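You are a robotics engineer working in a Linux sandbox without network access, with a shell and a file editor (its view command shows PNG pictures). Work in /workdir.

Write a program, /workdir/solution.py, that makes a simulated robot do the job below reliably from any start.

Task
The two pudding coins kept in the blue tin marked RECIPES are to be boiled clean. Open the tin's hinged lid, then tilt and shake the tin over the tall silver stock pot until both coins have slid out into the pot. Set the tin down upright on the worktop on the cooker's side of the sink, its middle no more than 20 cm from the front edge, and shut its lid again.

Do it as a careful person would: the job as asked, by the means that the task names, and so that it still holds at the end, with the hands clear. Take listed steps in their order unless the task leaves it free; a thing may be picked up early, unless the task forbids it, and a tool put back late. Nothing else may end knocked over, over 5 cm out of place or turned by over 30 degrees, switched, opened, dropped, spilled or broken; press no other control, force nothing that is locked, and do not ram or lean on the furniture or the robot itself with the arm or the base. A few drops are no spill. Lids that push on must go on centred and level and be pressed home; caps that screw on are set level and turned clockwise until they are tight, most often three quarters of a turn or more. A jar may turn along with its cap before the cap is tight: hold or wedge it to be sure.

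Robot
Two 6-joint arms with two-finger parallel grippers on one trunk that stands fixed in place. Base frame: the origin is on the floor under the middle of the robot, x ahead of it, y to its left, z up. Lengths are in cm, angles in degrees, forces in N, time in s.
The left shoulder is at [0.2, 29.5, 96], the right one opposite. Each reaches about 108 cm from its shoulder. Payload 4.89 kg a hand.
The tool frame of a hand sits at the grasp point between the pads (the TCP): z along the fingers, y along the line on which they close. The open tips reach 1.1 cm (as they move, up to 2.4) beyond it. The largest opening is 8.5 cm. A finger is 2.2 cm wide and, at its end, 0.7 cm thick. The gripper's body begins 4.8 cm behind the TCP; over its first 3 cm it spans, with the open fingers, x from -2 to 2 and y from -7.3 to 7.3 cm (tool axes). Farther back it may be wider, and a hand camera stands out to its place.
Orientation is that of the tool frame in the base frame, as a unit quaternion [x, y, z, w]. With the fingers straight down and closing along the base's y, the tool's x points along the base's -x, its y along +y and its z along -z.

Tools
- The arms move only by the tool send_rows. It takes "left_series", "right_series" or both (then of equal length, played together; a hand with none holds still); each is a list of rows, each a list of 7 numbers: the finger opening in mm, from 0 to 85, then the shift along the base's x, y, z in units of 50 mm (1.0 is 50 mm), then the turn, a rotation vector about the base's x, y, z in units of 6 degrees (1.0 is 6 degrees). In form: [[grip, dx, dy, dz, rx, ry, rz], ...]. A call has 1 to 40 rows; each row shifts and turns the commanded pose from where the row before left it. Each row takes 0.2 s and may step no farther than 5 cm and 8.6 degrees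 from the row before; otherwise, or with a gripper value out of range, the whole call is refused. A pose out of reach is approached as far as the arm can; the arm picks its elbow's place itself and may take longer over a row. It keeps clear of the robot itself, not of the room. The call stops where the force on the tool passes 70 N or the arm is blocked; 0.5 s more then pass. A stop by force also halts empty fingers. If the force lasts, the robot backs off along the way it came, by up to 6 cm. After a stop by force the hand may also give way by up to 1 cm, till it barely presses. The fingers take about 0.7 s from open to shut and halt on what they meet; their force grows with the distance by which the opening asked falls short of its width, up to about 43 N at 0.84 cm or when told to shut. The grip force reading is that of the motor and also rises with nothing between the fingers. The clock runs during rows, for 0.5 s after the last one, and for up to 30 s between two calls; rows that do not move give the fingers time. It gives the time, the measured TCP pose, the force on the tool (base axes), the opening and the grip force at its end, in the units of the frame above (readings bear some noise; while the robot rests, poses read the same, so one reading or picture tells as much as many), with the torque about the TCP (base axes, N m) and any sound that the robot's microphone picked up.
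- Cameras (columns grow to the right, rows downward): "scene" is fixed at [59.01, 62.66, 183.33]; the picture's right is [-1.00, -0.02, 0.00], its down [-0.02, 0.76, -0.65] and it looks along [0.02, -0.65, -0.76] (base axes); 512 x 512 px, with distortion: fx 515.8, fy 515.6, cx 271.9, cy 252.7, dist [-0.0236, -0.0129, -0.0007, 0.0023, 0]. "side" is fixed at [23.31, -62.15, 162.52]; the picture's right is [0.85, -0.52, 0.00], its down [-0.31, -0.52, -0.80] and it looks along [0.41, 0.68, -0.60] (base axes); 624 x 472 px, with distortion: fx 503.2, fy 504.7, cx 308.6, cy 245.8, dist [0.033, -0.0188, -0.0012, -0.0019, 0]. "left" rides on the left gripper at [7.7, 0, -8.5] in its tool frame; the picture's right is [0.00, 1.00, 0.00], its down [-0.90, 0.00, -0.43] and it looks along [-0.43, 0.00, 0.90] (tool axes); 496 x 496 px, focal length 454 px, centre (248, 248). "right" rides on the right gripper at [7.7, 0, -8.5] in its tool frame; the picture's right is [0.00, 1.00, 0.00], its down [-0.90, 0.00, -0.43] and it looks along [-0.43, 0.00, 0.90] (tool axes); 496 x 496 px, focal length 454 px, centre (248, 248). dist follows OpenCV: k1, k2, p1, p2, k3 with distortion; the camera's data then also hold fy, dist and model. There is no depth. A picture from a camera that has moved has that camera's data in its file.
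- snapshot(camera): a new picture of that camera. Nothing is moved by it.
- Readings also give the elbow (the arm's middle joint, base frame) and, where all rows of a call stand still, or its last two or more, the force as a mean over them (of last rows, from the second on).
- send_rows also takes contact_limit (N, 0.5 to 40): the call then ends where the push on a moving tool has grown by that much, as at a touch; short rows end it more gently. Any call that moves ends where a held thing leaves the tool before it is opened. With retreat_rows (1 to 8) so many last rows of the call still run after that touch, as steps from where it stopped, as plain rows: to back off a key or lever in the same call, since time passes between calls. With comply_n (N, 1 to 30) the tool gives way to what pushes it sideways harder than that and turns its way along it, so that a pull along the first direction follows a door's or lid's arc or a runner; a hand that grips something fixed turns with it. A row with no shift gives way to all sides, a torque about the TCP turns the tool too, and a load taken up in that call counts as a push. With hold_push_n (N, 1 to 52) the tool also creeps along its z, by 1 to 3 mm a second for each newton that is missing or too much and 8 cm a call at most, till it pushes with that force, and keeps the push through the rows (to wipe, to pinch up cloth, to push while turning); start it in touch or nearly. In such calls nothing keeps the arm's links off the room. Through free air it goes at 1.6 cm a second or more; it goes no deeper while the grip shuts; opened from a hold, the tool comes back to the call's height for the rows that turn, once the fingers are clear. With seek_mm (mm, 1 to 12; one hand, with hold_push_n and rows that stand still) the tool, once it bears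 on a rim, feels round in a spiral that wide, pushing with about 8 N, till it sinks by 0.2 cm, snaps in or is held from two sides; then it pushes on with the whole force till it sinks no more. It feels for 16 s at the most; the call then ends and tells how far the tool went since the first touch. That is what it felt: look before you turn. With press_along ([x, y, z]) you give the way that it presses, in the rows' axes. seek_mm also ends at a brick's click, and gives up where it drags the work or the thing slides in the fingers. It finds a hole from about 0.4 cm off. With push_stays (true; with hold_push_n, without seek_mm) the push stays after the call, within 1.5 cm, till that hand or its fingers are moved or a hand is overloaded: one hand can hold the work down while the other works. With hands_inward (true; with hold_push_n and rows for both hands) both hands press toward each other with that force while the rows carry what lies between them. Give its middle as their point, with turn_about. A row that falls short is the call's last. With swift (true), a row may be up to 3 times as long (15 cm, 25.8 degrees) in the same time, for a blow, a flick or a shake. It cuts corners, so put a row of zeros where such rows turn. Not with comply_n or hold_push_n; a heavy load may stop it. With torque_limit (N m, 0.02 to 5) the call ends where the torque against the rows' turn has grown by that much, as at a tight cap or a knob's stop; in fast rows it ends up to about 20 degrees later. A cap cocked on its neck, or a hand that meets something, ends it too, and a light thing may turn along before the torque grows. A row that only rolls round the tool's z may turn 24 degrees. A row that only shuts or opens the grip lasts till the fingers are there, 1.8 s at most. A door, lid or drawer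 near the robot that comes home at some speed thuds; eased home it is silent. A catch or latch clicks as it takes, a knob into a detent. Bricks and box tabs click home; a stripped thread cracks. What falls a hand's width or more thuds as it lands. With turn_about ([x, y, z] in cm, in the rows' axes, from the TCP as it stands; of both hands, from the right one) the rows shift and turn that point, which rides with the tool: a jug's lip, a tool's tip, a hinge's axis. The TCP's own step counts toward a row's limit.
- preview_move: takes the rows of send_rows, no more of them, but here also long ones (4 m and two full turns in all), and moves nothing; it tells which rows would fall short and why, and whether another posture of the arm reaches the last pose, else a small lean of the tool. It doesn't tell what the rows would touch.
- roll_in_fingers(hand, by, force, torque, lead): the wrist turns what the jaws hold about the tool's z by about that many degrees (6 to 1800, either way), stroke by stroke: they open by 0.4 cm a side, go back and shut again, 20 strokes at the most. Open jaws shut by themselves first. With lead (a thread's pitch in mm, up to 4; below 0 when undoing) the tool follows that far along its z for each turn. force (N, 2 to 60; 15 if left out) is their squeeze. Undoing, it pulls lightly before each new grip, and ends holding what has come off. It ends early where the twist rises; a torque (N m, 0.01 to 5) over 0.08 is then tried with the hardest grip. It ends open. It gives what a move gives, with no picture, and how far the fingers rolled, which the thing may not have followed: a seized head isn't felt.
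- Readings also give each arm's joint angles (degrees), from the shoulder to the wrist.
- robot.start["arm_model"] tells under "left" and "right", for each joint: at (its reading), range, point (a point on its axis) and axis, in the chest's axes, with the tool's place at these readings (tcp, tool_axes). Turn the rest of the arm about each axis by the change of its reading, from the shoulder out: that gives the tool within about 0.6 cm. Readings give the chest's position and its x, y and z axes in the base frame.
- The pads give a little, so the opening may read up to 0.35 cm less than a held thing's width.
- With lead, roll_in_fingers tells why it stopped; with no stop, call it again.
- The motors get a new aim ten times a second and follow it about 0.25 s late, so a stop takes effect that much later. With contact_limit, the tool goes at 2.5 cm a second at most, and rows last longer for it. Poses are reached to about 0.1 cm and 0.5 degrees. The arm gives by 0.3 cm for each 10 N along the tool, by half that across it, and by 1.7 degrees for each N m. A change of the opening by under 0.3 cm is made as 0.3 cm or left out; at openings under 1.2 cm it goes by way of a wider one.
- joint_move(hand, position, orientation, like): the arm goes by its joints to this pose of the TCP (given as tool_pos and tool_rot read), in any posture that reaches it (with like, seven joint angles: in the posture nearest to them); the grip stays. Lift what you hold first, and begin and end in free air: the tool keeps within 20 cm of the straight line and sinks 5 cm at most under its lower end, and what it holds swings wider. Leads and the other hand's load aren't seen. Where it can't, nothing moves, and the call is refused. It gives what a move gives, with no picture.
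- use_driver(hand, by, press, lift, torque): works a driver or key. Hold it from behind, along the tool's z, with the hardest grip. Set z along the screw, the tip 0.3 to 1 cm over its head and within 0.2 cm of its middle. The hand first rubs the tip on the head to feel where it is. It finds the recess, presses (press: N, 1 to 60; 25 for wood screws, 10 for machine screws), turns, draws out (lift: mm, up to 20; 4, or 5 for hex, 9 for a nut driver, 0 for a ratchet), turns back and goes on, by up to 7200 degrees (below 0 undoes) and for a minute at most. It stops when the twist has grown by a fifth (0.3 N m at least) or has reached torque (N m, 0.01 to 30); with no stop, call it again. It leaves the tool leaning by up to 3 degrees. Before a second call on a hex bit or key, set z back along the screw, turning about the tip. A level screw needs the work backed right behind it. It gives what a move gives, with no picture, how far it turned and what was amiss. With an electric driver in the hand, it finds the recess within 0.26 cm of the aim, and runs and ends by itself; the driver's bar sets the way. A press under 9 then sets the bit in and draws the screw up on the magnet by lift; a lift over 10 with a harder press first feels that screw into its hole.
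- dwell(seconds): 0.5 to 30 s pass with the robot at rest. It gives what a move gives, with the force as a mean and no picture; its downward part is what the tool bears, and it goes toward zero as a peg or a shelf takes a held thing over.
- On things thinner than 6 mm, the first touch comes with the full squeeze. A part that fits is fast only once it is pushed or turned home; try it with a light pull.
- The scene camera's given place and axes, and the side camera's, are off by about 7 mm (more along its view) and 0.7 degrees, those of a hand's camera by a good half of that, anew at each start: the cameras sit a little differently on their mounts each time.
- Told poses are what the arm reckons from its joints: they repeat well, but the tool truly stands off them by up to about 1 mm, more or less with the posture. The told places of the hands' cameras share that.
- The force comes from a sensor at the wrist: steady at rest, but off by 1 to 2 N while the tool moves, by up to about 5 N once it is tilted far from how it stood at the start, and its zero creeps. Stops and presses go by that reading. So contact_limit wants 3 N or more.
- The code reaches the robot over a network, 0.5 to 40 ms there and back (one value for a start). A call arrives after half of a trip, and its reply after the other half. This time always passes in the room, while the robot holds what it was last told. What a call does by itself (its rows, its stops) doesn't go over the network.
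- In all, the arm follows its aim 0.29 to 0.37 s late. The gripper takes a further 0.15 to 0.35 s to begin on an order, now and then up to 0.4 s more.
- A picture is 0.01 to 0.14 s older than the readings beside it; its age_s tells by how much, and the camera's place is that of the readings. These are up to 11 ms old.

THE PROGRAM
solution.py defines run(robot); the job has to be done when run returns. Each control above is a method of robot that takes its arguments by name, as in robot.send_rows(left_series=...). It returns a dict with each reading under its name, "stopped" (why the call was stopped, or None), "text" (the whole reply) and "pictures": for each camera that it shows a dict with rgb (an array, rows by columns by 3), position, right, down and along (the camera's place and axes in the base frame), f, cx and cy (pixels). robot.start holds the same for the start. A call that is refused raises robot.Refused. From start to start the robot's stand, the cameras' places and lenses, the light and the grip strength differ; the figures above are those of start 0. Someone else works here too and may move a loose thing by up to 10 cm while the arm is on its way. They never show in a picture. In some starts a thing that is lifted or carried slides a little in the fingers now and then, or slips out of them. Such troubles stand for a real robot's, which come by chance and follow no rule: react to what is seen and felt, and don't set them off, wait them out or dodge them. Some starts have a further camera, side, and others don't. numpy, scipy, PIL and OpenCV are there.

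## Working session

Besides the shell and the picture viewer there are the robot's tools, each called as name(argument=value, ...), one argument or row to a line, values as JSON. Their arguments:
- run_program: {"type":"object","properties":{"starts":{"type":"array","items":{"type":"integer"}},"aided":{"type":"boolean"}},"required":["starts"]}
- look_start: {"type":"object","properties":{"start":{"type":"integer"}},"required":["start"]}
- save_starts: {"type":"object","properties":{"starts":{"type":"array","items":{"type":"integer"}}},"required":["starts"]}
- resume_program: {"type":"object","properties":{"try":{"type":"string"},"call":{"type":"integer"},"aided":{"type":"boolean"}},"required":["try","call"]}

Start 0 reads:
clock: 0.0
left_tool_pos: [36.46, 13.28, 142.34]
left_tool_rot: [-0.001, 1.0, -0.001, 0.001]
left_wrist_force: [0.0, 0.0, 0.0]
left_moment: [0.0, 0.0, 0.0]
left_opening: 8.52
left_grasp_force: 0.0
left_joint angles: [24.6, 3.1, 0.0, 41.1, 44.3, 90.0, 24.7]
left_elbow: [7.81, 40.41, 138.4]
right_tool_pos: [34.83, -17.12, 142.35]
right_tool_rot: [0.001, 1.0, 0.0, 0.001]
right_wrist_force: [0.0, 0.0, 0.0]
right_moment: [0.0, 0.0, 0.0]
right_opening: 8.52
right_grasp_force: 0.0
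right_joint angles: [20.2, -2.4, 0.0, 46.7, 44.5, 90.0, 20.3]
right_elbow: [4.1, -42.01, 138.51]
chest position: [0.0, 0.01, 96.02]
chest axes: [[1.0, -0.0002, 0.0], [0.0002, 1.0, 0.0], [0.0, 0.0, 1.0]]
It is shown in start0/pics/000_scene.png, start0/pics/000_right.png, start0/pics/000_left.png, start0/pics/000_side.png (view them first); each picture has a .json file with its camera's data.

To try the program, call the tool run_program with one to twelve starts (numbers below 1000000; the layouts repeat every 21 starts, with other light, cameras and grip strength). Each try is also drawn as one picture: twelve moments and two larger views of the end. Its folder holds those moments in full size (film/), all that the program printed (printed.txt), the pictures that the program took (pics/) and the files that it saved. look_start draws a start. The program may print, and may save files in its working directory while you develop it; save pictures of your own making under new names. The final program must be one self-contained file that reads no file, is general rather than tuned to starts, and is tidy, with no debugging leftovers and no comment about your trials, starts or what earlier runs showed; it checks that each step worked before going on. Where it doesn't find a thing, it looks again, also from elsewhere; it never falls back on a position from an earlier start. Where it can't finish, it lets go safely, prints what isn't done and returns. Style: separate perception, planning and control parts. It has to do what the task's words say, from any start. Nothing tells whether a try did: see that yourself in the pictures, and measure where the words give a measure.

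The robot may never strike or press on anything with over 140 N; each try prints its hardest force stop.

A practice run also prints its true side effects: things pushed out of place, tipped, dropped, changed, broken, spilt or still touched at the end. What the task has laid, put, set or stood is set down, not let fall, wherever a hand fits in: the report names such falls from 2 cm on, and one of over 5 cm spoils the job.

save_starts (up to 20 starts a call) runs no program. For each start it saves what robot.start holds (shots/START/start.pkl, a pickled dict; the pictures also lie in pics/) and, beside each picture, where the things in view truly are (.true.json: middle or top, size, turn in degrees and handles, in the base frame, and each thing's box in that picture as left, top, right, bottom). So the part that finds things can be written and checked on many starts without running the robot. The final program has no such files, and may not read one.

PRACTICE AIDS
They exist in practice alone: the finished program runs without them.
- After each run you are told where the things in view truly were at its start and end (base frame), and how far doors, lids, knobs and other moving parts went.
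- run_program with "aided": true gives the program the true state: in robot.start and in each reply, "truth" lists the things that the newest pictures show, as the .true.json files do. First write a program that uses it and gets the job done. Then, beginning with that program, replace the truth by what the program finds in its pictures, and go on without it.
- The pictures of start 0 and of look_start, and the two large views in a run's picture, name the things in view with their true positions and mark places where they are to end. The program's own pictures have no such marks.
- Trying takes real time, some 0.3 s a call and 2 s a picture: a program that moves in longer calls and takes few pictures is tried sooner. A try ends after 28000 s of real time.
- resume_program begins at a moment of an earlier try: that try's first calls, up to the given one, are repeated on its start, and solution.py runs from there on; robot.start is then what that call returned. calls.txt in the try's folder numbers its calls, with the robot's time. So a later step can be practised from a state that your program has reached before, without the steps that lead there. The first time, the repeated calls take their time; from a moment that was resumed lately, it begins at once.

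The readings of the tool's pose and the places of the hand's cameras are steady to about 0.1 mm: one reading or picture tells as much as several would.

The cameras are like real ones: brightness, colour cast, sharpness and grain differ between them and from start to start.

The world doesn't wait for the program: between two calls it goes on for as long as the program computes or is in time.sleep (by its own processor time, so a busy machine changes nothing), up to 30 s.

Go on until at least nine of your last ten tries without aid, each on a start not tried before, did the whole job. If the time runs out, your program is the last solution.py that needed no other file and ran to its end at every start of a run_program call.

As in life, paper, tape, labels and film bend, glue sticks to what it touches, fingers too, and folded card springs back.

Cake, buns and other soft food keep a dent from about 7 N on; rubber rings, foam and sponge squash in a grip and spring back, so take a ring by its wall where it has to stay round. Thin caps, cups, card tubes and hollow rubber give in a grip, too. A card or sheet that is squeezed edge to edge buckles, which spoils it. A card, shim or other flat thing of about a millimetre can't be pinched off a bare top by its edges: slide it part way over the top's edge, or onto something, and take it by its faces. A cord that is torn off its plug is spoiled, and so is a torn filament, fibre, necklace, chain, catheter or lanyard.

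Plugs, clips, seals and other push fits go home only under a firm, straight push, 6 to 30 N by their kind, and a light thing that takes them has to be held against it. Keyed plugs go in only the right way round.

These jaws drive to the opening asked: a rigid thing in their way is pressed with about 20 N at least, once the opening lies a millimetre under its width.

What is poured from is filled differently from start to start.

```bash
cd /workdir; ls -laR . | head -50; for f in start0/pics/*.json; do echo $f; cat $f; echo; done; nproc; free -g; python3 -c "import cv2, numpy, scipy, sys; print(cv2.__version__, numpy.__version__, scipy.__version__, sys.version)"
```

```text
.:
total 16
drwxr-xr-x  4 agent agent 4096 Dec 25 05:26 .
drwxr-xr-x 22 root  root  4096 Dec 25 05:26 ..
drwxr-xr-x  2 agent agent 4096 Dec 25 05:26 pics
drwxr-xr-x  3 agent agent 4096 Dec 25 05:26 start0

./pics:
total 8
drwxr-xr-x 2 agent agent 4096 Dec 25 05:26 .
drwxr-xr-x 4 agent agent 4096 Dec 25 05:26 ..

./start0:
total 12
drwxr-xr-x 3 agent agent 4096 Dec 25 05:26 .
drwxr-xr-x 4 agent agent 4096 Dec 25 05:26 ..
drwxr-xr-x 2 agent agent 4096 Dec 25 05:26 pics

./start0/pics:
total 1520
drwxr-xr-x 2 agent agent   4096 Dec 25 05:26 .
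drwxr-xr-x 3 agent agent   4096 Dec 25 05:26 ..
-rw-r--r-- 1 agent agent    191 Jan  1  1970 000_left.json
-rw-r--r-- 1 agent agent 327594 Jan  1  1970 000_left.png
-rw-r--r-- 1 agent agent    190 Jan  1  1970 000_right.json
-rw-r--r-- 1 agent agent 331685 Jan  1  1970 000_right.png
-rw-r--r-- 1 agent agent    275 Jan  1  1970 000_scene.json
-rw-r--r-- 1 agent agent 416084 Jan  1  1970 000_scene.png
-rw-r--r-- 1 agent agent    276 Jan  1  1970 000_side.json
-rw-r--r-- 1 agent agent 452468 Jan  1  1970 000_side.png
start0/pics/000_left.json
{"position": [28.73, 13.2, 150.8], "right": [-0.0025, 1.0, 0.0003], "down": [0.9019, 0.0022, 0.4318], "along": [0.4318, 0.0013, -0.9019], "f": 454.3, "cx": 248.0, "cy": 248.0, "age_s": 0.105}
start0/pics/000_right.json
{"position": [27.13, -17.1, 150.75], "right": [0.0003, 1.0, 0.002], "down": [0.9014, -0.0011, 0.433], "along": [0.433, 0.0017, -0.9014], "f": 454.3, "cx": 248.0, "cy": 248.0, "age_s": 0.099}
start0/pics/000_scene.json
{"position": [59.01, 62.66, 183.33], "right": [-0.9997, -0.0237, 0.0], "down": [-0.018, 0.7604, -0.6492], "along": [0.0154, -0.649, -0.7607], "f": 515.8, "cx": 271.9, "cy": 252.7, "fy": 515.6, "dist": [-0.0236, -0.0129, -0.0007, 0.0023, 0], "model": "radial", "age_s": 0.097}
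start0/pics/000_side.json
{"position": [23.31, -62.15, 162.52], "right": [0.8543, -0.5198, 0.0], "down": [-0.3144, -0.5167, -0.7963], "along": [0.4139, 0.6803, -0.6048], "f": 503.2, "cx": 308.6, "cy": 245.8, "fy": 504.7, "dist": [0.033, -0.0188, -0.0012, -0.0019, 0], "model": "radial", "age_s": 0.109}
2
               total        used        free      shared  buff/cache   available
Mem:               3           0           3           0           0           3
Swap:              0           0           0
4.12.0 2.3.5 1.16.1 3.13.15 (main, Aug  5 2026, 12:25:43) [GCC 15.3.0]
```

View /workdir/start0/pics/000_scene.png

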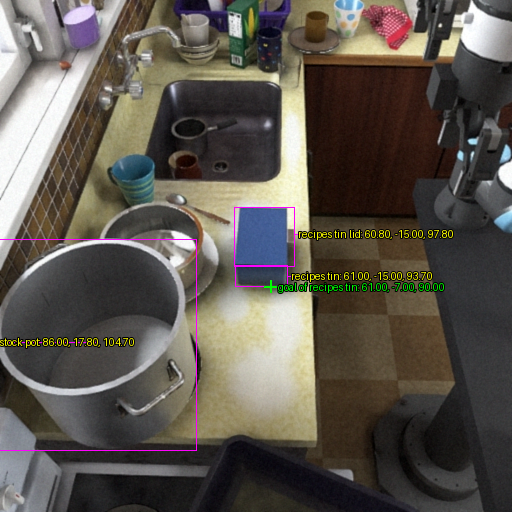

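View /workdir/start0/pics/000_side.png

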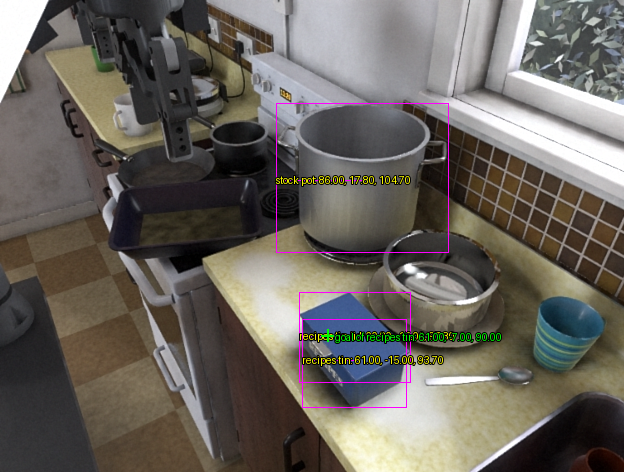

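View /workdir/start0/pics/000_left.png

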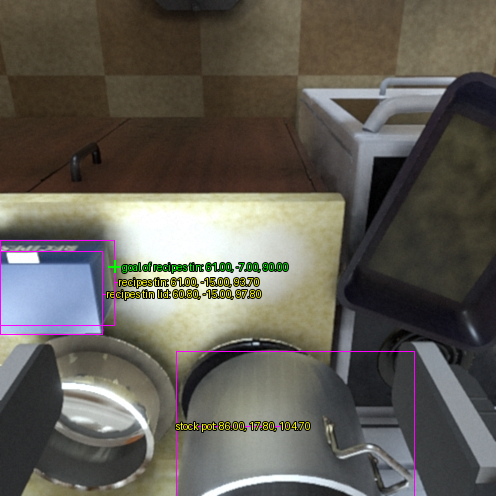

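View /workdir/start0/pics/000_right.png

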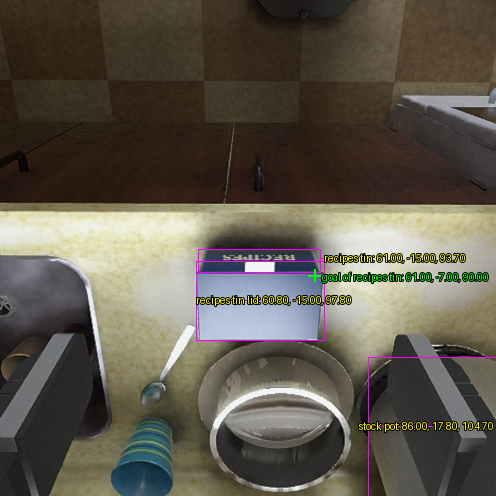

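save_starts(
  starts=[0,1,2,3,4,5,6,7,8,9,10,11,12,13,14,15,16,17,18,19],
)

```text
shots/0: start.pkl, pics/000_scene.true.json, pics/000_right.true.json, pics/000_left.true.json, pics/000_side.true.json
shots/1: start.pkl, pics/000_scene.true.json, pics/000_right.true.json, pics/000_left.true.json, pics/000_side.true.json
shots/2: start.pkl, pics/000_scene.true.json, pics/000_right.true.json, pics/000_left.true.json, pics/000_side.true.json
shots/3: start.pkl, pics/000_scene.true.json, pics/000_right.true.json, pics/000_left.true.json, pics/000_side.true.json
shots/4: start.pkl, pics/000_scene.true.json, pics/000_right.true.json, pics/000_left.true.json, pics/000_side.true.json
shots/5: start.pkl, pics/000_scene.true.json, pics/000_right.true.json, pics/000_left.true.json, pics/000_side.true.json
shots/6: start.pkl, pics/000_scene.true.json, pics/000_right.true.json, pics/000_left.true.json, pics/000_side.true.json
shots/7: start.pkl, pics/000_scene.true.json, pics/000_right.true.json, pics/000_left.true.json, pics/000_side.true.json
shots/8: start.pkl, pics/000_scene.true.json, pics/000_right.true.json, pics/000_left.true.json, pics/000_side.true.json
shots/9: start.pkl, pics/000_scene.true.json, pics/000_right.true.json, pics/000_left.true.json, pics/000_side.true.json
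shots/10: start.pkl, pics/000_scene.true.json, pics/000_right.true.json, pics/000_left.true.json, pics/000_side.true.json
shots/11: start.pkl, pics/000_scene.true.json, pics/000_right.true.json, pics/000_left.true.json, pics/000_side.true.json
shots/12: start.pkl, pics/000_scene.true.json, pics/000_right.true.json, pics/000_left.true.json, pics/000_side.true.json
shots/13: start.pkl, pics/000_scene.true.json, pics/000_right.true.json, pics/000_left.true.json, pics/000_side.true.json
shots/14: start.pkl, pics/000_scene.true.json, pics/000_right.true.json, pics/000_left.true.json, pics/000_side.true.json
shots/15: start.pkl, pics/000_scene.true.json, pics/000_right.true.json, pics/000_left.true.json, pics/000_side.true.json
shots/16: start.pkl, pics/000_scene.true.json, pics/000_right.true.json, pics/000_left.true.json, pics/000_side.true.json
shots/17: start.pkl, pics/000_scene.true.json, pics/000_right.true.json, pics/000_left.true.json, pics/000_side.true.json
shots/18: start.pkl, pics/000_scene.true.json, pics/000_right.true.json, pics/000_left.true.json, pics/000_side.true.json
shots/19: start.pkl, pics/000_scene.true.json, pics/000_right.true.json, pics/000_left.true.json, pics/000_side.true.json
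```

```bash
cd /workdir; ls shots/0 shots/0/pics shots/1/pics; cat shots/0/pics/000_scene.true.json; echo; python3 -c "
import pickle, pprint
d=pickle.load(open('shots/0/start.pkl','rb'))
for k,v in d.items():
    if k=='pictures':
        for c,p in v.items(): print(c,{a:(b if a!='rgb' else b.shape) for a,b in p.items()})
    else:
        print(repr(k)); pprint.pprint(v,width=200)
"
```

```text
shots/0:
pics
start.pkl

shots/0/pics:
000_left.json
000_left.png
000_left.true.json
000_right.json
000_right.png
000_right.true.json
000_scene.json
000_scene.png
000_scene.true.json
000_side.json
000_side.png
000_side.true.json

shots/1/pics:
000_left.json
000_left.png
000_left.true.json
000_right.json
000_right.png
000_right.true.json
000_scene.json
000_scene.png
000_scene.true.json
000_side.json
000_side.png
000_side.true.json
{"time_s": 0.0, "things": [{"name": "recipes tin lid", "centre": [60.8, -15.0, 97.8], "handles": [[54.6, -15.0, 97.7]], "moves": "turns", "axis": [0.0, 1.0, 0.0], "pivot": [66.7, -15.0, 97.7], "now": -0.0, "shut_open": [0.0, 105.0], "box": [234, 207, 294, 266]}, {"name": "recipes tin", "centre": [61.0, -15.0, 93.7], "size": [17.0, 11.0, 7.5], "yaw": -90.0, "tilt": 0, "foot_top_z": [90.0, 97.5], "box": [235, 265, 287, 286]}, {"name": "stock pot", "centre": [86.0, 17.8, 104.7], "size": [37.2, 26.7, 23.2], "yaw": -46.0, "tilt": 0, "foot_top_z": [93.1, 116.3], "handles": [[73.6, 30.6, 113.4], [98.4, 5.0, 113.4]], "box": [-5, 239, 196, 450]}, {"name": "sink bench", "top": [61.0, -7.0, 90.0], "size": [60.0, 18.0], "yaw": -90.0}]}
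'stopped'
None
'text'
('clock: 0.0\n'
 'left_tool_pos: [36.46, 13.28, 142.34]\n'
 'left_tool_rot: [-0.001, 1.0, -0.001, 0.001]\n'
 'left_wrist_force: [0.0, 0.0, 0.0]\n'
 'left_moment: [0.0, 0.0, 0.0]\n'
 'left_opening: 8.52\n'
 'left_grasp_force: 0.0\n'
 'left_joint angles: [24.6, 3.1, 0.0, 41.1, 44.3, 90.0, 24.7]\n'
 'left_elbow: [7.81, 40.41, 138.4]\n'
 'right_tool_pos: [34.83, -17.12, 142.35]\n'
 'right_tool_rot: [0.001, 1.0, 0.0, 0.001]\n'
 'right_wrist_force: [0.0, 0.0, 0.0]\n'
 'right_moment: [0.0, 0.0, 0.0]\n'
 'right_opening: 8.52\n'
 'right_grasp_force: 0.0\n'
 'right_joint angles: [20.2, -2.4, 0.0, 46.7, 44.5, 90.0, 20.3]\n'
 'right_elbow: [4.1, -42.01, 138.51]\n'
 'chest position: [0.0, 0.01, 96.02]\n'
 'chest axes: [[1.0, -0.0002, 0.0], [0.0002, 1.0, 0.0], [0.0, 0.0, 1.0]]')
'clock'
0.0
'left_tool_pos'
[36.46, 13.28, 142.34]
'left_tool_rot'
[-0.001, 1.0, -0.001, 0.001]
'left_wrist_force'
[0.0, 0.0, 0.0]
'left_moment'
[0.0, 0.0, 0.0]
'left_opening'
8.52
'left_grasp_force'
0.0
'left_joint angles'
[24.6, 3.1, 0.0, 41.1, 44.3, 90.0, 24.7]
'left_elbow'
[7.81, 40.41, 138.4]
'right_tool_pos'
[34.83, -17.12, 142.35]
'right_tool_rot'
[0.001, 1.0, 0.0, 0.001]
'right_wrist_force'
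[0.0, 0.0, 0.0]
'right_moment'
[0.0, 0.0, 0.0]
'right_opening'
8.52
'right_grasp_force'
0.0
'right_joint angles'
[20.2, -2.4, 0.0, 46.7, 44.5, 90.0, 20.3]
'right_elbow'
[4.1, -42.01, 138.51]
'chest position'
[0.0, 0.01, 96.02]
'chest axes'
[[1.0, -0.0002, 0.0], [0.0002, 1.0, 0.0], [0.0, 0.0, 1.0]]
scene {'position': array([ 59.01,  62.66, 183.33]), 'right': array([-0.9997, -0.0237,  0.    ]), 'down': array([-0.018 ,  0.7604, -0.6492]), 'along': array([ 0.0154, -0.649 , -0.7607]), 'f': 515.8, 'cx': 271.9, 'cy': 252.7, 'fy': 515.6, 'dist': array([-0.0236, -0.0129, -0.0007,  0.0023,  0.    ]), 'model': 'radial', 'age_s': 0.097, 'rgb': (512, 512, 3)}
right {'position': array([ 27.13, -17.1 , 150.75]), 'right': array([3.e-04, 1.e+00, 2.e-03]), 'down': array([ 0.9014, -0.0011,  0.433 ]), 'along': array([ 0.433 ,  0.0017, -0.9014]), 'f': 454.3, 'cx': 248.0, 'cy': 248.0, 'age_s': 0.099, 'rgb': (496, 496, 3)}
left {'position': array([ 28.73,  13.2 , 150.8 ]), 'right': array([-2.5e-03,  1.0e+00,  3.0e-04]), 'down': array([0.9019, 0.0022, 0.4318]), 'along': array([ 0.4318,  0.0013, -0.9019]), 'f': 454.3, 'cx': 248.0, 'cy': 248.0, 'age_s': 0.105, 'rgb': (496, 496, 3)}
side {'position': array([ 23.31, -62.15, 162.52]), 'right': array([ 0.8543, -0.5198,  0.    ]), 'down': array([-0.3144, -0.5167, -0.7963]), 'along': array([ 0.4139,  0.6803, -0.6048]), 'f': 503.2, 'cx': 308.6, 'cy': 245.8, 'fy': 504.7, 'dist': array([ 0.033 , -0.0188, -0.0012, -0.0019,  0.    ]), 'model': 'radial', 'age_s': 0.109, 'rgb': (472, 624, 3)}
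'arm_model'
{'left': {'at': [24.64, 3.11, 0.0, 41.09, 44.29, 89.98, 24.73],
          'axis': [[0.0, 0.0, -1.0], [0.4169, 0.9089, 0.0], [0.0, 0.0, 0.0], [0.4169, 0.9089, 0.0], [-0.4169, -0.9089, 0.0], [0.9089, -0.4169, 0.0016], [-0.0013, 0.0009, 1.0]],
          'point': [[6.0, 42.0, 0.0], [0.25, 29.46, 0.0], [0.25, 29.46, 0.0], [7.81, 40.4, 42.44], [32.65, 29.01, 70.54], [27.35, 17.46, 70.54], [36.45, 13.29, 60.56]],
          'range': [[-170.0, 170.0], [-95.0, 112.0], [0.0, 0.0], [2.0, 164.0], [-66.0, 273.0], [-170.0, 170.0], [-175.0, 175.0]],
          'slides': [False, False, False, False, False, False, False],
          'tcp': [36.47, 13.27, 46.35],
          'tool_axes': [[-1.0, -0.0016, -0.0013], [-0.0016, 1.0, -0.0009], [0.0013, -0.0009, -1.0]]},
 'right': {'at': [20.21, -2.41, 0.0, 46.71, 44.45, 90.01, 20.26],
           'axis': [[0.0, 0.0, 1.0], [-0.3455, 0.9384, 0.0], [0.0, 0.0, 0.0], [-0.3455, 0.9384, 0.0], [0.3455, -0.9384, 0.0], [-0.9384, -0.3455, -0.0027], [0.0026, 0.0008, -1.0]],
           'point': [[6.0, -42.0, 0.0], [1.23, -29.05, 0.0], [1.23, -29.05, 0.0], [4.08, -41.96, 42.46], [29.77, -32.5, 70.52], [25.38, -20.59, 70.52], [34.79, -17.12, 60.55]],
           'range': [[-170.0, 170.0], [-95.0, 112.0], [0.0, 0.0], [2.0, 164.0], [-66.0, 273.0], [-170.0, 170.0], [-175.0, 175.0]],
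           'slides': [False, False, False, False, False, False, False],
           'tcp': [34.83, -17.11, 46.34],
           'tool_axes': [[-1.0, 0.0009, -0.0026], [0.0009, 1.0, 0.0008], [0.0026, 0.0008, -1.0]]}}
```

save_starts(
  starts=[20,21,22,23,24,25,26,27,28,29,30,31,32,33,34,35,36,37,38,39],
)

```text
shots/20: start.pkl, pics/000_scene.true.json, pics/000_right.true.json, pics/000_left.true.json, pics/000_side.true.json
shots/21: start.pkl, pics/000_scene.true.json, pics/000_right.true.json, pics/000_left.true.json, pics/000_side.true.json
shots/22: start.pkl, pics/000_scene.true.json, pics/000_right.true.json, pics/000_left.true.json, pics/000_side.true.json
shots/23: start.pkl, pics/000_scene.true.json, pics/000_right.true.json, pics/000_left.true.json, pics/000_side.true.json
shots/24: start.pkl, pics/000_scene.true.json, pics/000_right.true.json, pics/000_left.true.json, pics/000_side.true.json
shots/25: start.pkl, pics/000_scene.true.json, pics/000_right.true.json, pics/000_left.true.json, pics/000_side.true.json
shots/26: start.pkl, pics/000_scene.true.json, pics/000_right.true.json, pics/000_left.true.json, pics/000_side.true.json
shots/27: start.pkl, pics/000_scene.true.json, pics/000_right.true.json, pics/000_left.true.json, pics/000_side.true.json
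shots/28: start.pkl, pics/000_scene.true.json, pics/000_right.true.json, pics/000_left.true.json, pics/000_side.true.json
shots/29: start.pkl, pics/000_scene.true.json, pics/000_right.true.json, pics/000_left.true.json, pics/000_side.true.json
shots/30: start.pkl, pics/000_scene.true.json, pics/000_right.true.json, pics/000_left.true.json, pics/000_side.true.json
shots/31: start.pkl, pics/000_scene.true.json, pics/000_right.true.json, pics/000_left.true.json, pics/000_side.true.json
shots/32: start.pkl, pics/000_scene.true.json, pics/000_right.true.json, pics/000_left.true.json, pics/000_side.true.json
shots/33: start.pkl, pics/000_scene.true.json, pics/000_right.true.json, pics/000_left.true.json, pics/000_side.true.json
shots/34: start.pkl, pics/000_scene.true.json, pics/000_right.true.json, pics/000_left.true.json, pics/000_side.true.json
shots/35: start.pkl, pics/000_scene.true.json, pics/000_right.true.json, pics/000_left.true.json, pics/000_side.true.json
shots/36: start.pkl, pics/000_scene.true.json, pics/000_right.true.json, pics/000_left.true.json, pics/000_side.true.json
shots/37: start.pkl, pics/000_scene.true.json, pics/000_right.true.json, pics/000_left.true.json, pics/000_side.true.json
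shots/38: start.pkl, pics/000_scene.true.json, pics/000_right.true.json, pics/000_left.true.json, pics/000_side.true.json
shots/39: start.pkl, pics/000_scene.true.json, pics/000_right.true.json, pics/000_left.true.json, pics/000_side.true.json
```

```bash
cd /workdir; python3 -c "
import json,pickle,glob
for s in range(40):
    th={}
    for f in glob.glob(f'shots/{s}/pics/*.true.json'):
        for t in json.load(open(f))['things']: th[t['name']]=t
    d=pickle.load(open(f'shots/{s}/start.pkl','rb'))
    l=th['recipes tin lid'];t=th['recipes tin'];p=th['stock pot'];b=th.get('sink bench')
    print(s,list(d['pictures']),'tin',t['centre'],t['size'],t['yaw'],'tab',l['handles'],'piv',l['pivot'],l['now'],l['shut_open'],'| pot',p['centre'],p['size'],p['yaw'],p['foot_top_z'],'|',b and (b['top'],b['size'],b['yaw']), [k for k in th if k not in ('recipes tin lid','recipes tin','stock pot','sink bench')], d['right_tool_pos'], d['chest position'])
"
cat > sheet.py <<'E'
import sys, pickle, numpy as np, cv2
cam=sys.argv[1]; ss=[int(a) for a in sys.argv[3:]]
ims=[]
for s in ss:
    d=pickle.load(open(f'shots/{s}/start.pkl','rb'))
    if cam not in d['pictures']: continue
    im=cv2.resize(d['pictures'][cam]['rgb'],(480,480),interpolation=cv2.INTER_AREA)[:,:,::-1].copy()
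    cv2.putText(im,str(s),(5,25),0,0.9,(0,0,255),2); ims.append(im)
while len(ims)%4: ims.append(np.zeros_like(ims[0]))
cv2.imwrite(sys.argv[2],np.vstack([np.hstack(ims[i:i+4]) for i in range(0,len(ims),4)]))
E
mkdir -p v; python3 sheet.py scene v/a.png 0 1 2 3 4 5 6 7 8 9 10 11;python3 sheet.py right v/b.png 0 1 2 3 4 5 6 7 8 9 10 11
```

```text
0 ['scene', 'right', 'left', 'side'] tin [61.0, -15.0, 93.7] [17.0, 11.0, 7.5] -90.0 tab [[54.6, -15.0, 97.7]] piv [66.7, -15.0, 97.7] -0.0 [0.0, 105.0] | pot [86.0, 17.8, 104.7] [37.2, 26.7, 23.2] -46.0 [93.1, 116.3] | ([61.0, -7.0, 90.0], [60.0, 18.0], -90.0) [] [34.83, -17.12, 142.35] [0.0, 0.01, 96.02]
1 ['scene', 'right', 'left', 'side'] tin [51.0, -15.0, 93.7] [17.0, 11.0, 7.5] -90.0 tab [[44.6, -15.0, 97.7]] piv [56.7, -15.0, 97.7] -0.0 [0.0, 105.0] | pot [76.0, 17.8, 104.7] [37.2, 26.7, 23.2] -46.0 [93.1, 116.3] | ([51.0, -7.0, 90.0], [60.0, 18.0], -90.0) [] [32.96, -20.53, 142.33] [0.0, 0.01, 96.01]
2 ['scene', 'right', 'left', 'side'] tin [56.0, -15.0, 93.7] [17.0, 11.0, 7.5] -90.0 tab [[49.6, -15.0, 97.7]] piv [61.7, -15.0, 97.7] -0.0 [0.0, 105.0] | pot [81.0, 17.8, 104.7] [37.2, 26.7, 23.2] -46.0 [93.1, 116.3] | ([56.0, -7.0, 90.0], [60.0, 18.0], -90.0) [] [34.77, -17.24, 142.31] [0.01, -0.01, 95.98]
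3 ['scene', 'right', 'left', 'side'] tin [61.0, -15.0, 93.7] [17.0, 11.0, 7.5] -90.0 tab [[54.6, -15.0, 97.7]] piv [66.7, -15.0, 97.7] -0.0 [0.0, 105.0] | pot [86.0, 17.8, 104.7] [37.2, 26.7, 23.2] -46.0 [93.1, 116.3] | ([61.0, -7.0, 90.0], [60.0, 18.0], -90.0) [] [33.37, -19.8, 142.29] [0.01, 0.01, 95.99]
4 ['scene', 'right', 'left', 'side'] tin [51.0, -15.0, 93.7] [17.0, 11.0, 7.5] -90.0 tab [[44.6, -15.0, 97.7]] piv [56.7, -15.0, 97.7] -0.0 [0.0, 105.0] | pot [76.0, 17.8, 104.7] [37.2, 26.7, 23.2] -46.0 [93.1, 116.3] | ([51.0, -7.0, 90.0], [60.0, 18.0], -90.0) [] [32.49, -21.19, 142.31] [-0.0, -0.01, 95.99]
5 ['scene', 'right', 'left', 'side'] tin [56.0, -15.0, 93.7] [17.0, 11.0, 7.5] -90.0 tab [[49.6, -15.0, 97.7]] piv [61.7, -15.0, 97.7] -0.0 [0.0, 105.0] | pot [81.0, 17.8, 104.7] [37.2, 26.7, 23.2] -46.0 [93.1, 116.3] | ([56.0, -7.0, 90.0], [60.0, 18.0], -90.0) [] [34.58, -17.63, 142.3] [-0.0, 0.02, 96.01]
6 ['scene', 'right', 'left', 'side'] tin [61.0, -15.0, 93.7] [17.0, 11.0, 7.5] -90.0 tab [[54.6, -15.0, 97.7]] piv [66.7, -15.0, 97.7] -0.0 [0.0, 105.0] | pot [86.0, 17.8, 104.7] [37.2, 26.7, 23.2] -46.0 [93.1, 116.3] | ([61.0, -7.0, 90.0], [60.0, 18.0], -90.0) [] [34.45, -17.84, 142.19] [-0.01, -0.01, 96.01]
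7 ['scene', 'right', 'left', 'side'] tin [51.0, -15.0, 93.7] [17.0, 11.0, 7.5] -90.0 tab [[44.6, -15.0, 97.7]] piv [56.7, -15.0, 97.7] -0.0 [0.0, 105.0] | pot [76.0, 17.8, 104.7] [37.2, 26.7, 23.2] -46.0 [93.1, 116.3] | ([51.0, -7.0, 90.0], [60.0, 18.0], -90.0) [] [34.48, -17.8, 142.29] [-0.02, 0.01, 95.97]
8 ['scene', 'right', 'left', 'side'] tin [56.0, -15.0, 93.7] [17.0, 11.0, 7.5] -90.0 tab [[49.6, -15.0, 97.7]] piv [61.7, -15.0, 97.7] -0.0 [0.0, 105.0] | pot [81.0, 17.8, 104.7] [37.2, 26.7, 23.2] -46.0 [93.1, 116.3] | ([56.0, -7.0, 90.0], [60.0, 18.0], -90.0) [] [34.65, -17.52, 142.29] [-0.0, 0.0, 96.01]
9 ['scene', 'right', 'left', 'side'] tin [61.0, -15.0, 93.7] [17.0, 11.0, 7.5] -90.0 tab [[54.6, -15.0, 97.7]] piv [66.7, -15.0, 97.7] -0.0 [0.0, 105.0] | pot [86.0, 17.8, 104.7] [37.2, 26.7, 23.2] -46.0 [93.1, 116.3] | ([61.0, -7.0, 90.0], [60.0, 18.0], -90.0) [] [32.85, -20.69, 142.27] [0.0, -0.0, 95.98]
10 ['scene', 'right', 'left', 'side'] tin [51.0, -15.0, 93.7] [17.0, 11.0, 7.5] -90.0 tab [[44.6, -15.0, 97.7]] piv [56.7, -15.0, 97.7] -0.0 [0.0, 105.0] | pot [76.0, 17.8, 104.7] [37.2, 26.7, 23.2] -46.0 [93.1, 116.3] | ([51.0, -7.0, 90.0], [60.0, 18.0], -90.0) [] [33.47, -19.69, 145.37] [-0.0, -0.01, 95.98]
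11 ['scene', 'right', 'left', 'side'] tin [56.0, -15.0, 93.7] [17.0, 11.0, 7.5] -90.0 tab [[49.6, -15.0, 97.7]] piv [61.7, -15.0, 97.7] -0.0 [0.0, 105.0] | pot [81.0, 17.8, 104.7] [37.2, 26.7, 23.2] -46.0 [93.1, 116.3] | ([56.0, -7.0, 90.0], [60.0, 18.0], -90.0) [] [32.15, -21.77, 142.28] [0.01, -0.0, 96.0]
12 ['scene', 'right', 'left', 'side'] tin [61.0, -15.0, 93.7] [17.0, 11.0, 7.5] -90.0 tab [[54.6, -15.0, 97.7]] piv [66.7, -15.0, 97.7] -0.0 [0.0, 105.0] | pot [86.0, 17.8, 104.7] [37.2, 26.7, 23.2] -46.0 [93.1, 116.3] | ([61.0, -7.0, 90.0], [60.0, 18.0], -90.0) [] [33.18, -20.09, 142.23] [-0.0, -0.02, 96.0]
13 ['scene', 'right', 'left', 'side'] tin [51.0, -15.0, 93.7] [17.0, 11.0, 7.5] -90.0 tab [[44.6, -15.0, 97.7]] piv [56.7, -15.0, 97.7] -0.0 [0.0, 105.0] | pot [76.0, 17.8, 104.7] [37.2, 26.7, 23.2] -46.0 [93.1, 116.3] | ([51.0, -7.0, 90.0], [60.0, 18.0], -90.0) [] [31.8, -22.19, 144.95] [0.01, 0.01, 96.01]
14 ['scene', 'right', 'left', 'side'] tin [56.0, -15.0, 93.7] [17.0, 11.0, 7.5] -90.0 tab [[49.6, -15.0, 97.7]] piv [61.7, -15.0, 97.7] -0.0 [0.0, 105.0] | pot [81.0, 17.8, 104.7] [37.2, 26.7, 23.2] -46.0 [93.1, 116.3] | ([56.0, -7.0, 90.0], [60.0, 18.0], -90.0) [] [34.15, -18.42, 142.21] [-0.0, -0.0, 95.99]
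15 ['scene', 'right', 'left', 'side'] tin [61.0, -15.0, 93.7] [17.0, 11.0, 7.5] -90.0 tab [[54.6, -15.0, 97.7]] piv [66.7, -15.0, 97.7] -0.0 [0.0, 105.0] | pot [86.0, 17.8, 104.7] [37.2, 26.7, 23.2] -46.0 [93.1, 116.3] | ([61.0, -7.0, 90.0], [60.0, 18.0], -90.0) [] [33.38, -19.79, 142.29] [0.01, -0.0, 96.0]
16 ['scene', 'right', 'left', 'side'] tin [51.0, -15.0, 93.7] [17.0, 11.0, 7.5] -90.0 tab [[44.6, -15.0, 97.7]] piv [56.7, -15.0, 97.7] -0.0 [0.0, 105.0] | pot [76.0, 17.8, 104.7] [37.2, 26.7, 23.2] -46.0 [93.1, 116.3] | ([51.0, -7.0, 90.0], [60.0, 18.0], -90.0) [] [34.33, -18.09, 142.3] [0.01, 0.01, 96.0]
17 ['scene', 'right', 'left', 'side'] tin [56.0, -15.0, 93.7] [17.0, 11.0, 7.5] -90.0 tab [[49.6, -15.0, 97.7]] piv [61.7, -15.0, 97.7] -0.0 [0.0, 105.0] | pot [81.0, 17.8, 104.7] [37.2, 26.7, 23.2] -46.0 [93.1, 116.3] | ([56.0, -7.0, 90.0], [60.0, 18.0], -90.0) [] [35.49, -15.54, 142.3] [-0.01, -0.01, 95.98]
18 ['scene', 'right', 'left', 'side'] tin [51.0, -15.0, 93.7] [17.0, 11.0, 7.5] -90.0 tab [[44.6, -15.0, 97.7]] piv [56.7, -15.0, 97.7] -0.0 [0.0, 105.0] | pot [76.0, 17.8, 104.7] [37.2, 26.7, 23.2] -46.0 [93.1, 116.3] | ([51.0, -7.0, 90.0], [60.0, 18.0], -90.0) [] [34.83, -17.07, 142.29] [-0.01, -0.02, 95.99]
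19 ['scene', 'right', 'left', 'side'] tin [56.0, -15.0, 93.7] [17.0, 11.0, 7.5] -90.0 tab [[49.6, -15.0, 97.7]] piv [61.7, -15.0, 97.7] -0.0 [0.0, 105.0] | pot [81.0, 17.8, 104.7] [37.2, 26.7, 23.2] -46.0 [93.1, 116.3] | ([56.0, -7.0, 90.0], [60.0, 18.0], -90.0) [] [32.62, -21.02, 142.23] [0.0, 0.0, 95.98]
20 ['scene', 'right', 'left', 'side'] tin [56.0, -15.0, 93.7] [17.0, 11.0, 7.5] -90.0 tab [[49.6, -15.0, 97.7]] piv [61.7, -15.0, 97.7] -0.0 [0.0, 105.0] | pot [81.0, 17.8, 104.7] [37.2, 26.7, 23.2] -46.0 [93.1, 116.3] | ([56.0, -7.0, 90.0], [60.0, 18.0], -90.0) [] [34.0, -18.72, 142.27] [-0.01, -0.01, 96.0]
21 ['scene', 'right', 'left', 'side'] tin [61.0, -15.0, 93.7] [17.0, 11.0, 7.5] -90.0 tab [[54.6, -15.0, 97.7]] piv [66.7, -15.0, 97.7] -0.0 [0.0, 105.0] | pot [86.0, 17.8, 104.7] [37.2, 26.7, 23.2] -46.0 [93.1, 116.3] | ([61.0, -7.0, 90.0], [60.0, 18.0], -90.0) [] [32.73, -20.88, 145.59] [-0.02, 0.0, 96.01]
22 ['scene', 'right', 'left', 'side'] tin [51.0, -15.0, 93.7] [17.0, 11.0, 7.5] -90.0 tab [[44.6, -15.0, 97.7]] piv [56.7, -15.0, 97.7] -0.0 [0.0, 105.0] | pot [76.0, 17.8, 104.7] [37.2, 26.7, 23.2] -46.0 [93.1, 116.3] | ([51.0, -7.0, 90.0], [60.0, 18.0], -90.0) [] [33.96, -18.8, 142.28] [0.01, -0.01, 96.0]
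23 ['scene', 'right', 'left', 'side'] tin [56.0, -15.0, 93.7] [17.0, 11.0, 7.5] -90.0 tab [[49.6, -15.0, 97.7]] piv [61.7, -15.0, 97.7] -0.0 [0.0, 105.0] | pot [81.0, 17.8, 104.7] [37.2, 26.7, 23.2] -46.0 [93.1, 116.3] | ([56.0, -7.0, 90.0], [60.0, 18.0], -90.0) [] [33.71, -19.22, 142.24] [-0.0, -0.02, 96.0]
24 ['scene', 'right', 'left', 'side'] tin [61.0, -15.0, 93.7] [17.0, 11.0, 7.5] -90.0 tab [[54.6, -15.0, 97.7]] piv [66.7, -15.0, 97.7] -0.0 [0.0, 105.0] | pot [86.0, 17.8, 104.7] [37.2, 26.7, 23.2] -46.0 [93.1, 116.3] | ([61.0, -7.0, 90.0], [60.0, 18.0], -90.0) [] [33.89, -18.85, 142.31] [-0.01, 0.0, 95.99]
25 ['scene', 'right', 'left', 'side'] tin [51.0, -15.0, 93.7] [17.0, 11.0, 7.5] -90.0 tab [[44.6, -15.0, 97.7]] piv [56.7, -15.0, 97.7] -0.0 [0.0, 105.0] | pot [76.0, 17.8, 104.7] [37.2, 26.7, 23.2] -46.0 [93.1, 116.3] | ([51.0, -7.0, 90.0], [60.0, 18.0], -90.0) [] [33.2, -20.11, 142.25] [0.0, 0.01, 96.01]
26 ['scene', 'right', 'left', 'side'] tin [56.0, -15.0, 93.7] [17.0, 11.0, 7.5] -90.0 tab [[49.6, -15.0, 97.7]] piv [61.7, -15.0, 97.7] -0.0 [0.0, 105.0] | pot [81.0, 17.8, 104.7] [37.2, 26.7, 23.2] -46.0 [93.1, 116.3] | ([56.0, -7.0, 90.0], [60.0, 18.0], -90.0) [] [32.27, -21.59, 142.26] [-0.01, 0.0, 96.01]
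27 ['scene', 'right', 'left', 'side'] tin [61.0, -15.0, 93.7] [17.0, 11.0, 7.5] -90.0 tab [[54.6, -15.0, 97.7]] piv [66.7, -15.0, 97.7] -0.0 [0.0, 105.0] | pot [86.0, 17.8, 104.7] [37.2, 26.7, 23.2] -46.0 [93.1, 116.3] | ([61.0, -7.0, 90.0], [60.0, 18.0], -90.0) [] [35.12, -16.63, 142.21] [-0.01, 0.01, 96.01]
28 ['scene', 'right', 'left', 'side'] tin [51.0, -15.0, 93.7] [17.0, 11.0, 7.5] -90.0 tab [[44.6, -15.0, 97.7]] piv [56.7, -15.0, 97.7] -0.0 [0.0, 105.0] | pot [76.0, 17.8, 104.7] [37.2, 26.7, 23.2] -46.0 [93.1, 116.3] | ([51.0, -7.0, 90.0], [60.0, 18.0], -90.0) [] [32.13, -21.71, 142.25] [-0.01, 0.01, 96.01]
29 ['scene', 'right', 'left', 'side'] tin [56.0, -15.0, 93.7] [17.0, 11.0, 7.5] -90.0 tab [[49.6, -15.0, 97.7]] piv [61.7, -15.0, 97.7] -0.0 [0.0, 105.0] | pot [81.0, 17.8, 104.7] [37.2, 26.7, 23.2] -46.0 [93.1, 116.3] | ([56.0, -7.0, 90.0], [60.0, 18.0], -90.0) [] [33.14, -20.23, 142.24] [-0.0, -0.01, 95.98]
30 ['scene', 'right', 'left', 'side'] tin [61.0, -15.0, 93.7] [17.0, 11.0, 7.5] -90.0 tab [[54.6, -15.0, 97.7]] piv [66.7, -15.0, 97.7] -0.0 [0.0, 105.0] | pot [86.0, 17.8, 104.7] [37.2, 26.7, 23.2] -46.0 [93.1, 116.3] | ([61.0, -7.0, 90.0], [60.0, 18.0], -90.0) [] [34.53, -17.7, 144.49] [0.0, 0.0, 95.99]
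31 ['scene', 'right', 'left', 'side'] tin [51.0, -15.0, 93.7] [17.0, 11.0, 7.5] -90.0 tab [[44.6, -15.0, 97.7]] piv [56.7, -15.0, 97.7] -0.0 [0.0, 105.0] | pot [76.0, 17.8, 104.7] [37.2, 26.7, 23.2] -46.0 [93.1, 116.3] | ([51.0, -7.0, 90.0], [60.0, 18.0], -90.0) [] [32.12, -21.81, 142.25] [0.01, 0.01, 95.98]
32 ['scene', 'right', 'left', 'side'] tin [56.0, -15.0, 93.7] [17.0, 11.0, 7.5] -90.0 tab [[49.6, -15.0, 97.7]] piv [61.7, -15.0, 97.7] -0.0 [0.0, 105.0] | pot [81.0, 17.8, 104.7] [37.2, 26.7, 23.2] -46.0 [93.1, 116.3] | ([56.0, -7.0, 90.0], [60.0, 18.0], -90.0) [] [34.29, -18.26, 142.29] [0.0, -0.01, 96.01]
33 ['scene', 'right', 'left', 'side'] tin [61.0, -15.0, 93.7] [17.0, 11.0, 7.5] -90.0 tab [[54.6, -15.0, 97.7]] piv [66.7, -15.0, 97.7] -0.0 [0.0, 105.0] | pot [86.0, 17.8, 104.7] [37.2, 26.7, 23.2] -46.0 [93.1, 116.3] | ([61.0, -7.0, 90.0], [60.0, 18.0], -90.0) [] [33.86, -18.97, 142.29] [0.01, 0.01, 96.0]
34 ['scene', 'right', 'left', 'side'] tin [51.0, -15.0, 93.7] [17.0, 11.0, 7.5] -90.0 tab [[44.6, -15.0, 97.7]] piv [56.7, -15.0, 97.7] -0.0 [0.0, 105.0] | pot [76.0, 17.8, 104.7] [37.2, 26.7, 23.2] -46.0 [93.1, 116.3] | ([51.0, -7.0, 90.0], [60.0, 18.0], -90.0) [] [34.45, -17.95, 142.19] [-0.0, -0.01, 96.0]
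35 ['scene', 'right', 'left', 'side'] tin [56.0, -15.0, 93.7] [17.0, 11.0, 7.5] -90.0 tab [[49.6, -15.0, 97.7]] piv [61.7, -15.0, 97.7] -0.0 [0.0, 105.0] | pot [81.0, 17.8, 104.7] [37.2, 26.7, 23.2] -46.0 [93.1, 116.3] | ([56.0, -7.0, 90.0], [60.0, 18.0], -90.0) [] [33.22, -20.08, 142.27] [0.01, 0.01, 95.99]
36 ['scene', 'right', 'left', 'side'] tin [61.0, -15.0, 93.7] [17.0, 11.0, 7.5] -90.0 tab [[54.6, -15.0, 97.7]] piv [66.7, -15.0, 97.7] -0.0 [0.0, 105.0] | pot [86.0, 17.8, 104.7] [37.2, 26.7, 23.2] -46.0 [93.1, 116.3] | ([61.0, -7.0, 90.0], [60.0, 18.0], -90.0) [] [33.08, -20.2, 144.69] [-0.01, 0.02, 96.01]
37 ['scene', 'right', 'left', 'side'] tin [51.0, -15.0, 93.7] [17.0, 11.0, 7.5] -90.0 tab [[44.6, -15.0, 97.7]] piv [56.7, -15.0, 97.7] -0.0 [0.0, 105.0] | pot [76.0, 17.8, 104.7] [37.2, 26.7, 23.2] -46.0 [93.1, 116.3] | ([51.0, -7.0, 90.0], [60.0, 18.0], -90.0) [] [32.22, -21.66, 142.27] [0.0, 0.0, 96.01]
38 ['scene', 'right', 'left', 'side'] tin [56.0, -15.0, 93.7] [17.0, 11.0, 7.5] -90.0 tab [[49.6, -15.0, 97.7]] piv [61.7, -15.0, 97.7] -0.0 [0.0, 105.0] | pot [81.0, 17.8, 104.7] [37.2, 26.7, 23.2] -46.0 [93.1, 116.3] | ([56.0, -7.0, 90.0], [60.0, 18.0], -90.0) [] [34.98, -16.79, 142.28] [0.01, 0.02, 96.0]
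39 ['scene', 'right', 'left', 'side'] tin [51.0, -15.0, 93.7] [17.0, 11.0, 7.5] -90.0 tab [[44.6, -15.0, 97.7]] piv [56.7, -15.0, 97.7] -0.0 [0.0, 105.0] | pot [76.0, 17.8, 104.7] [37.2, 26.7, 23.2] -46.0 [93.1, 116.3] | ([51.0, -7.0, 90.0], [60.0, 18.0], -90.0) [] [34.6, -17.7, 142.26] [0.0, -0.01, 95.99]
```

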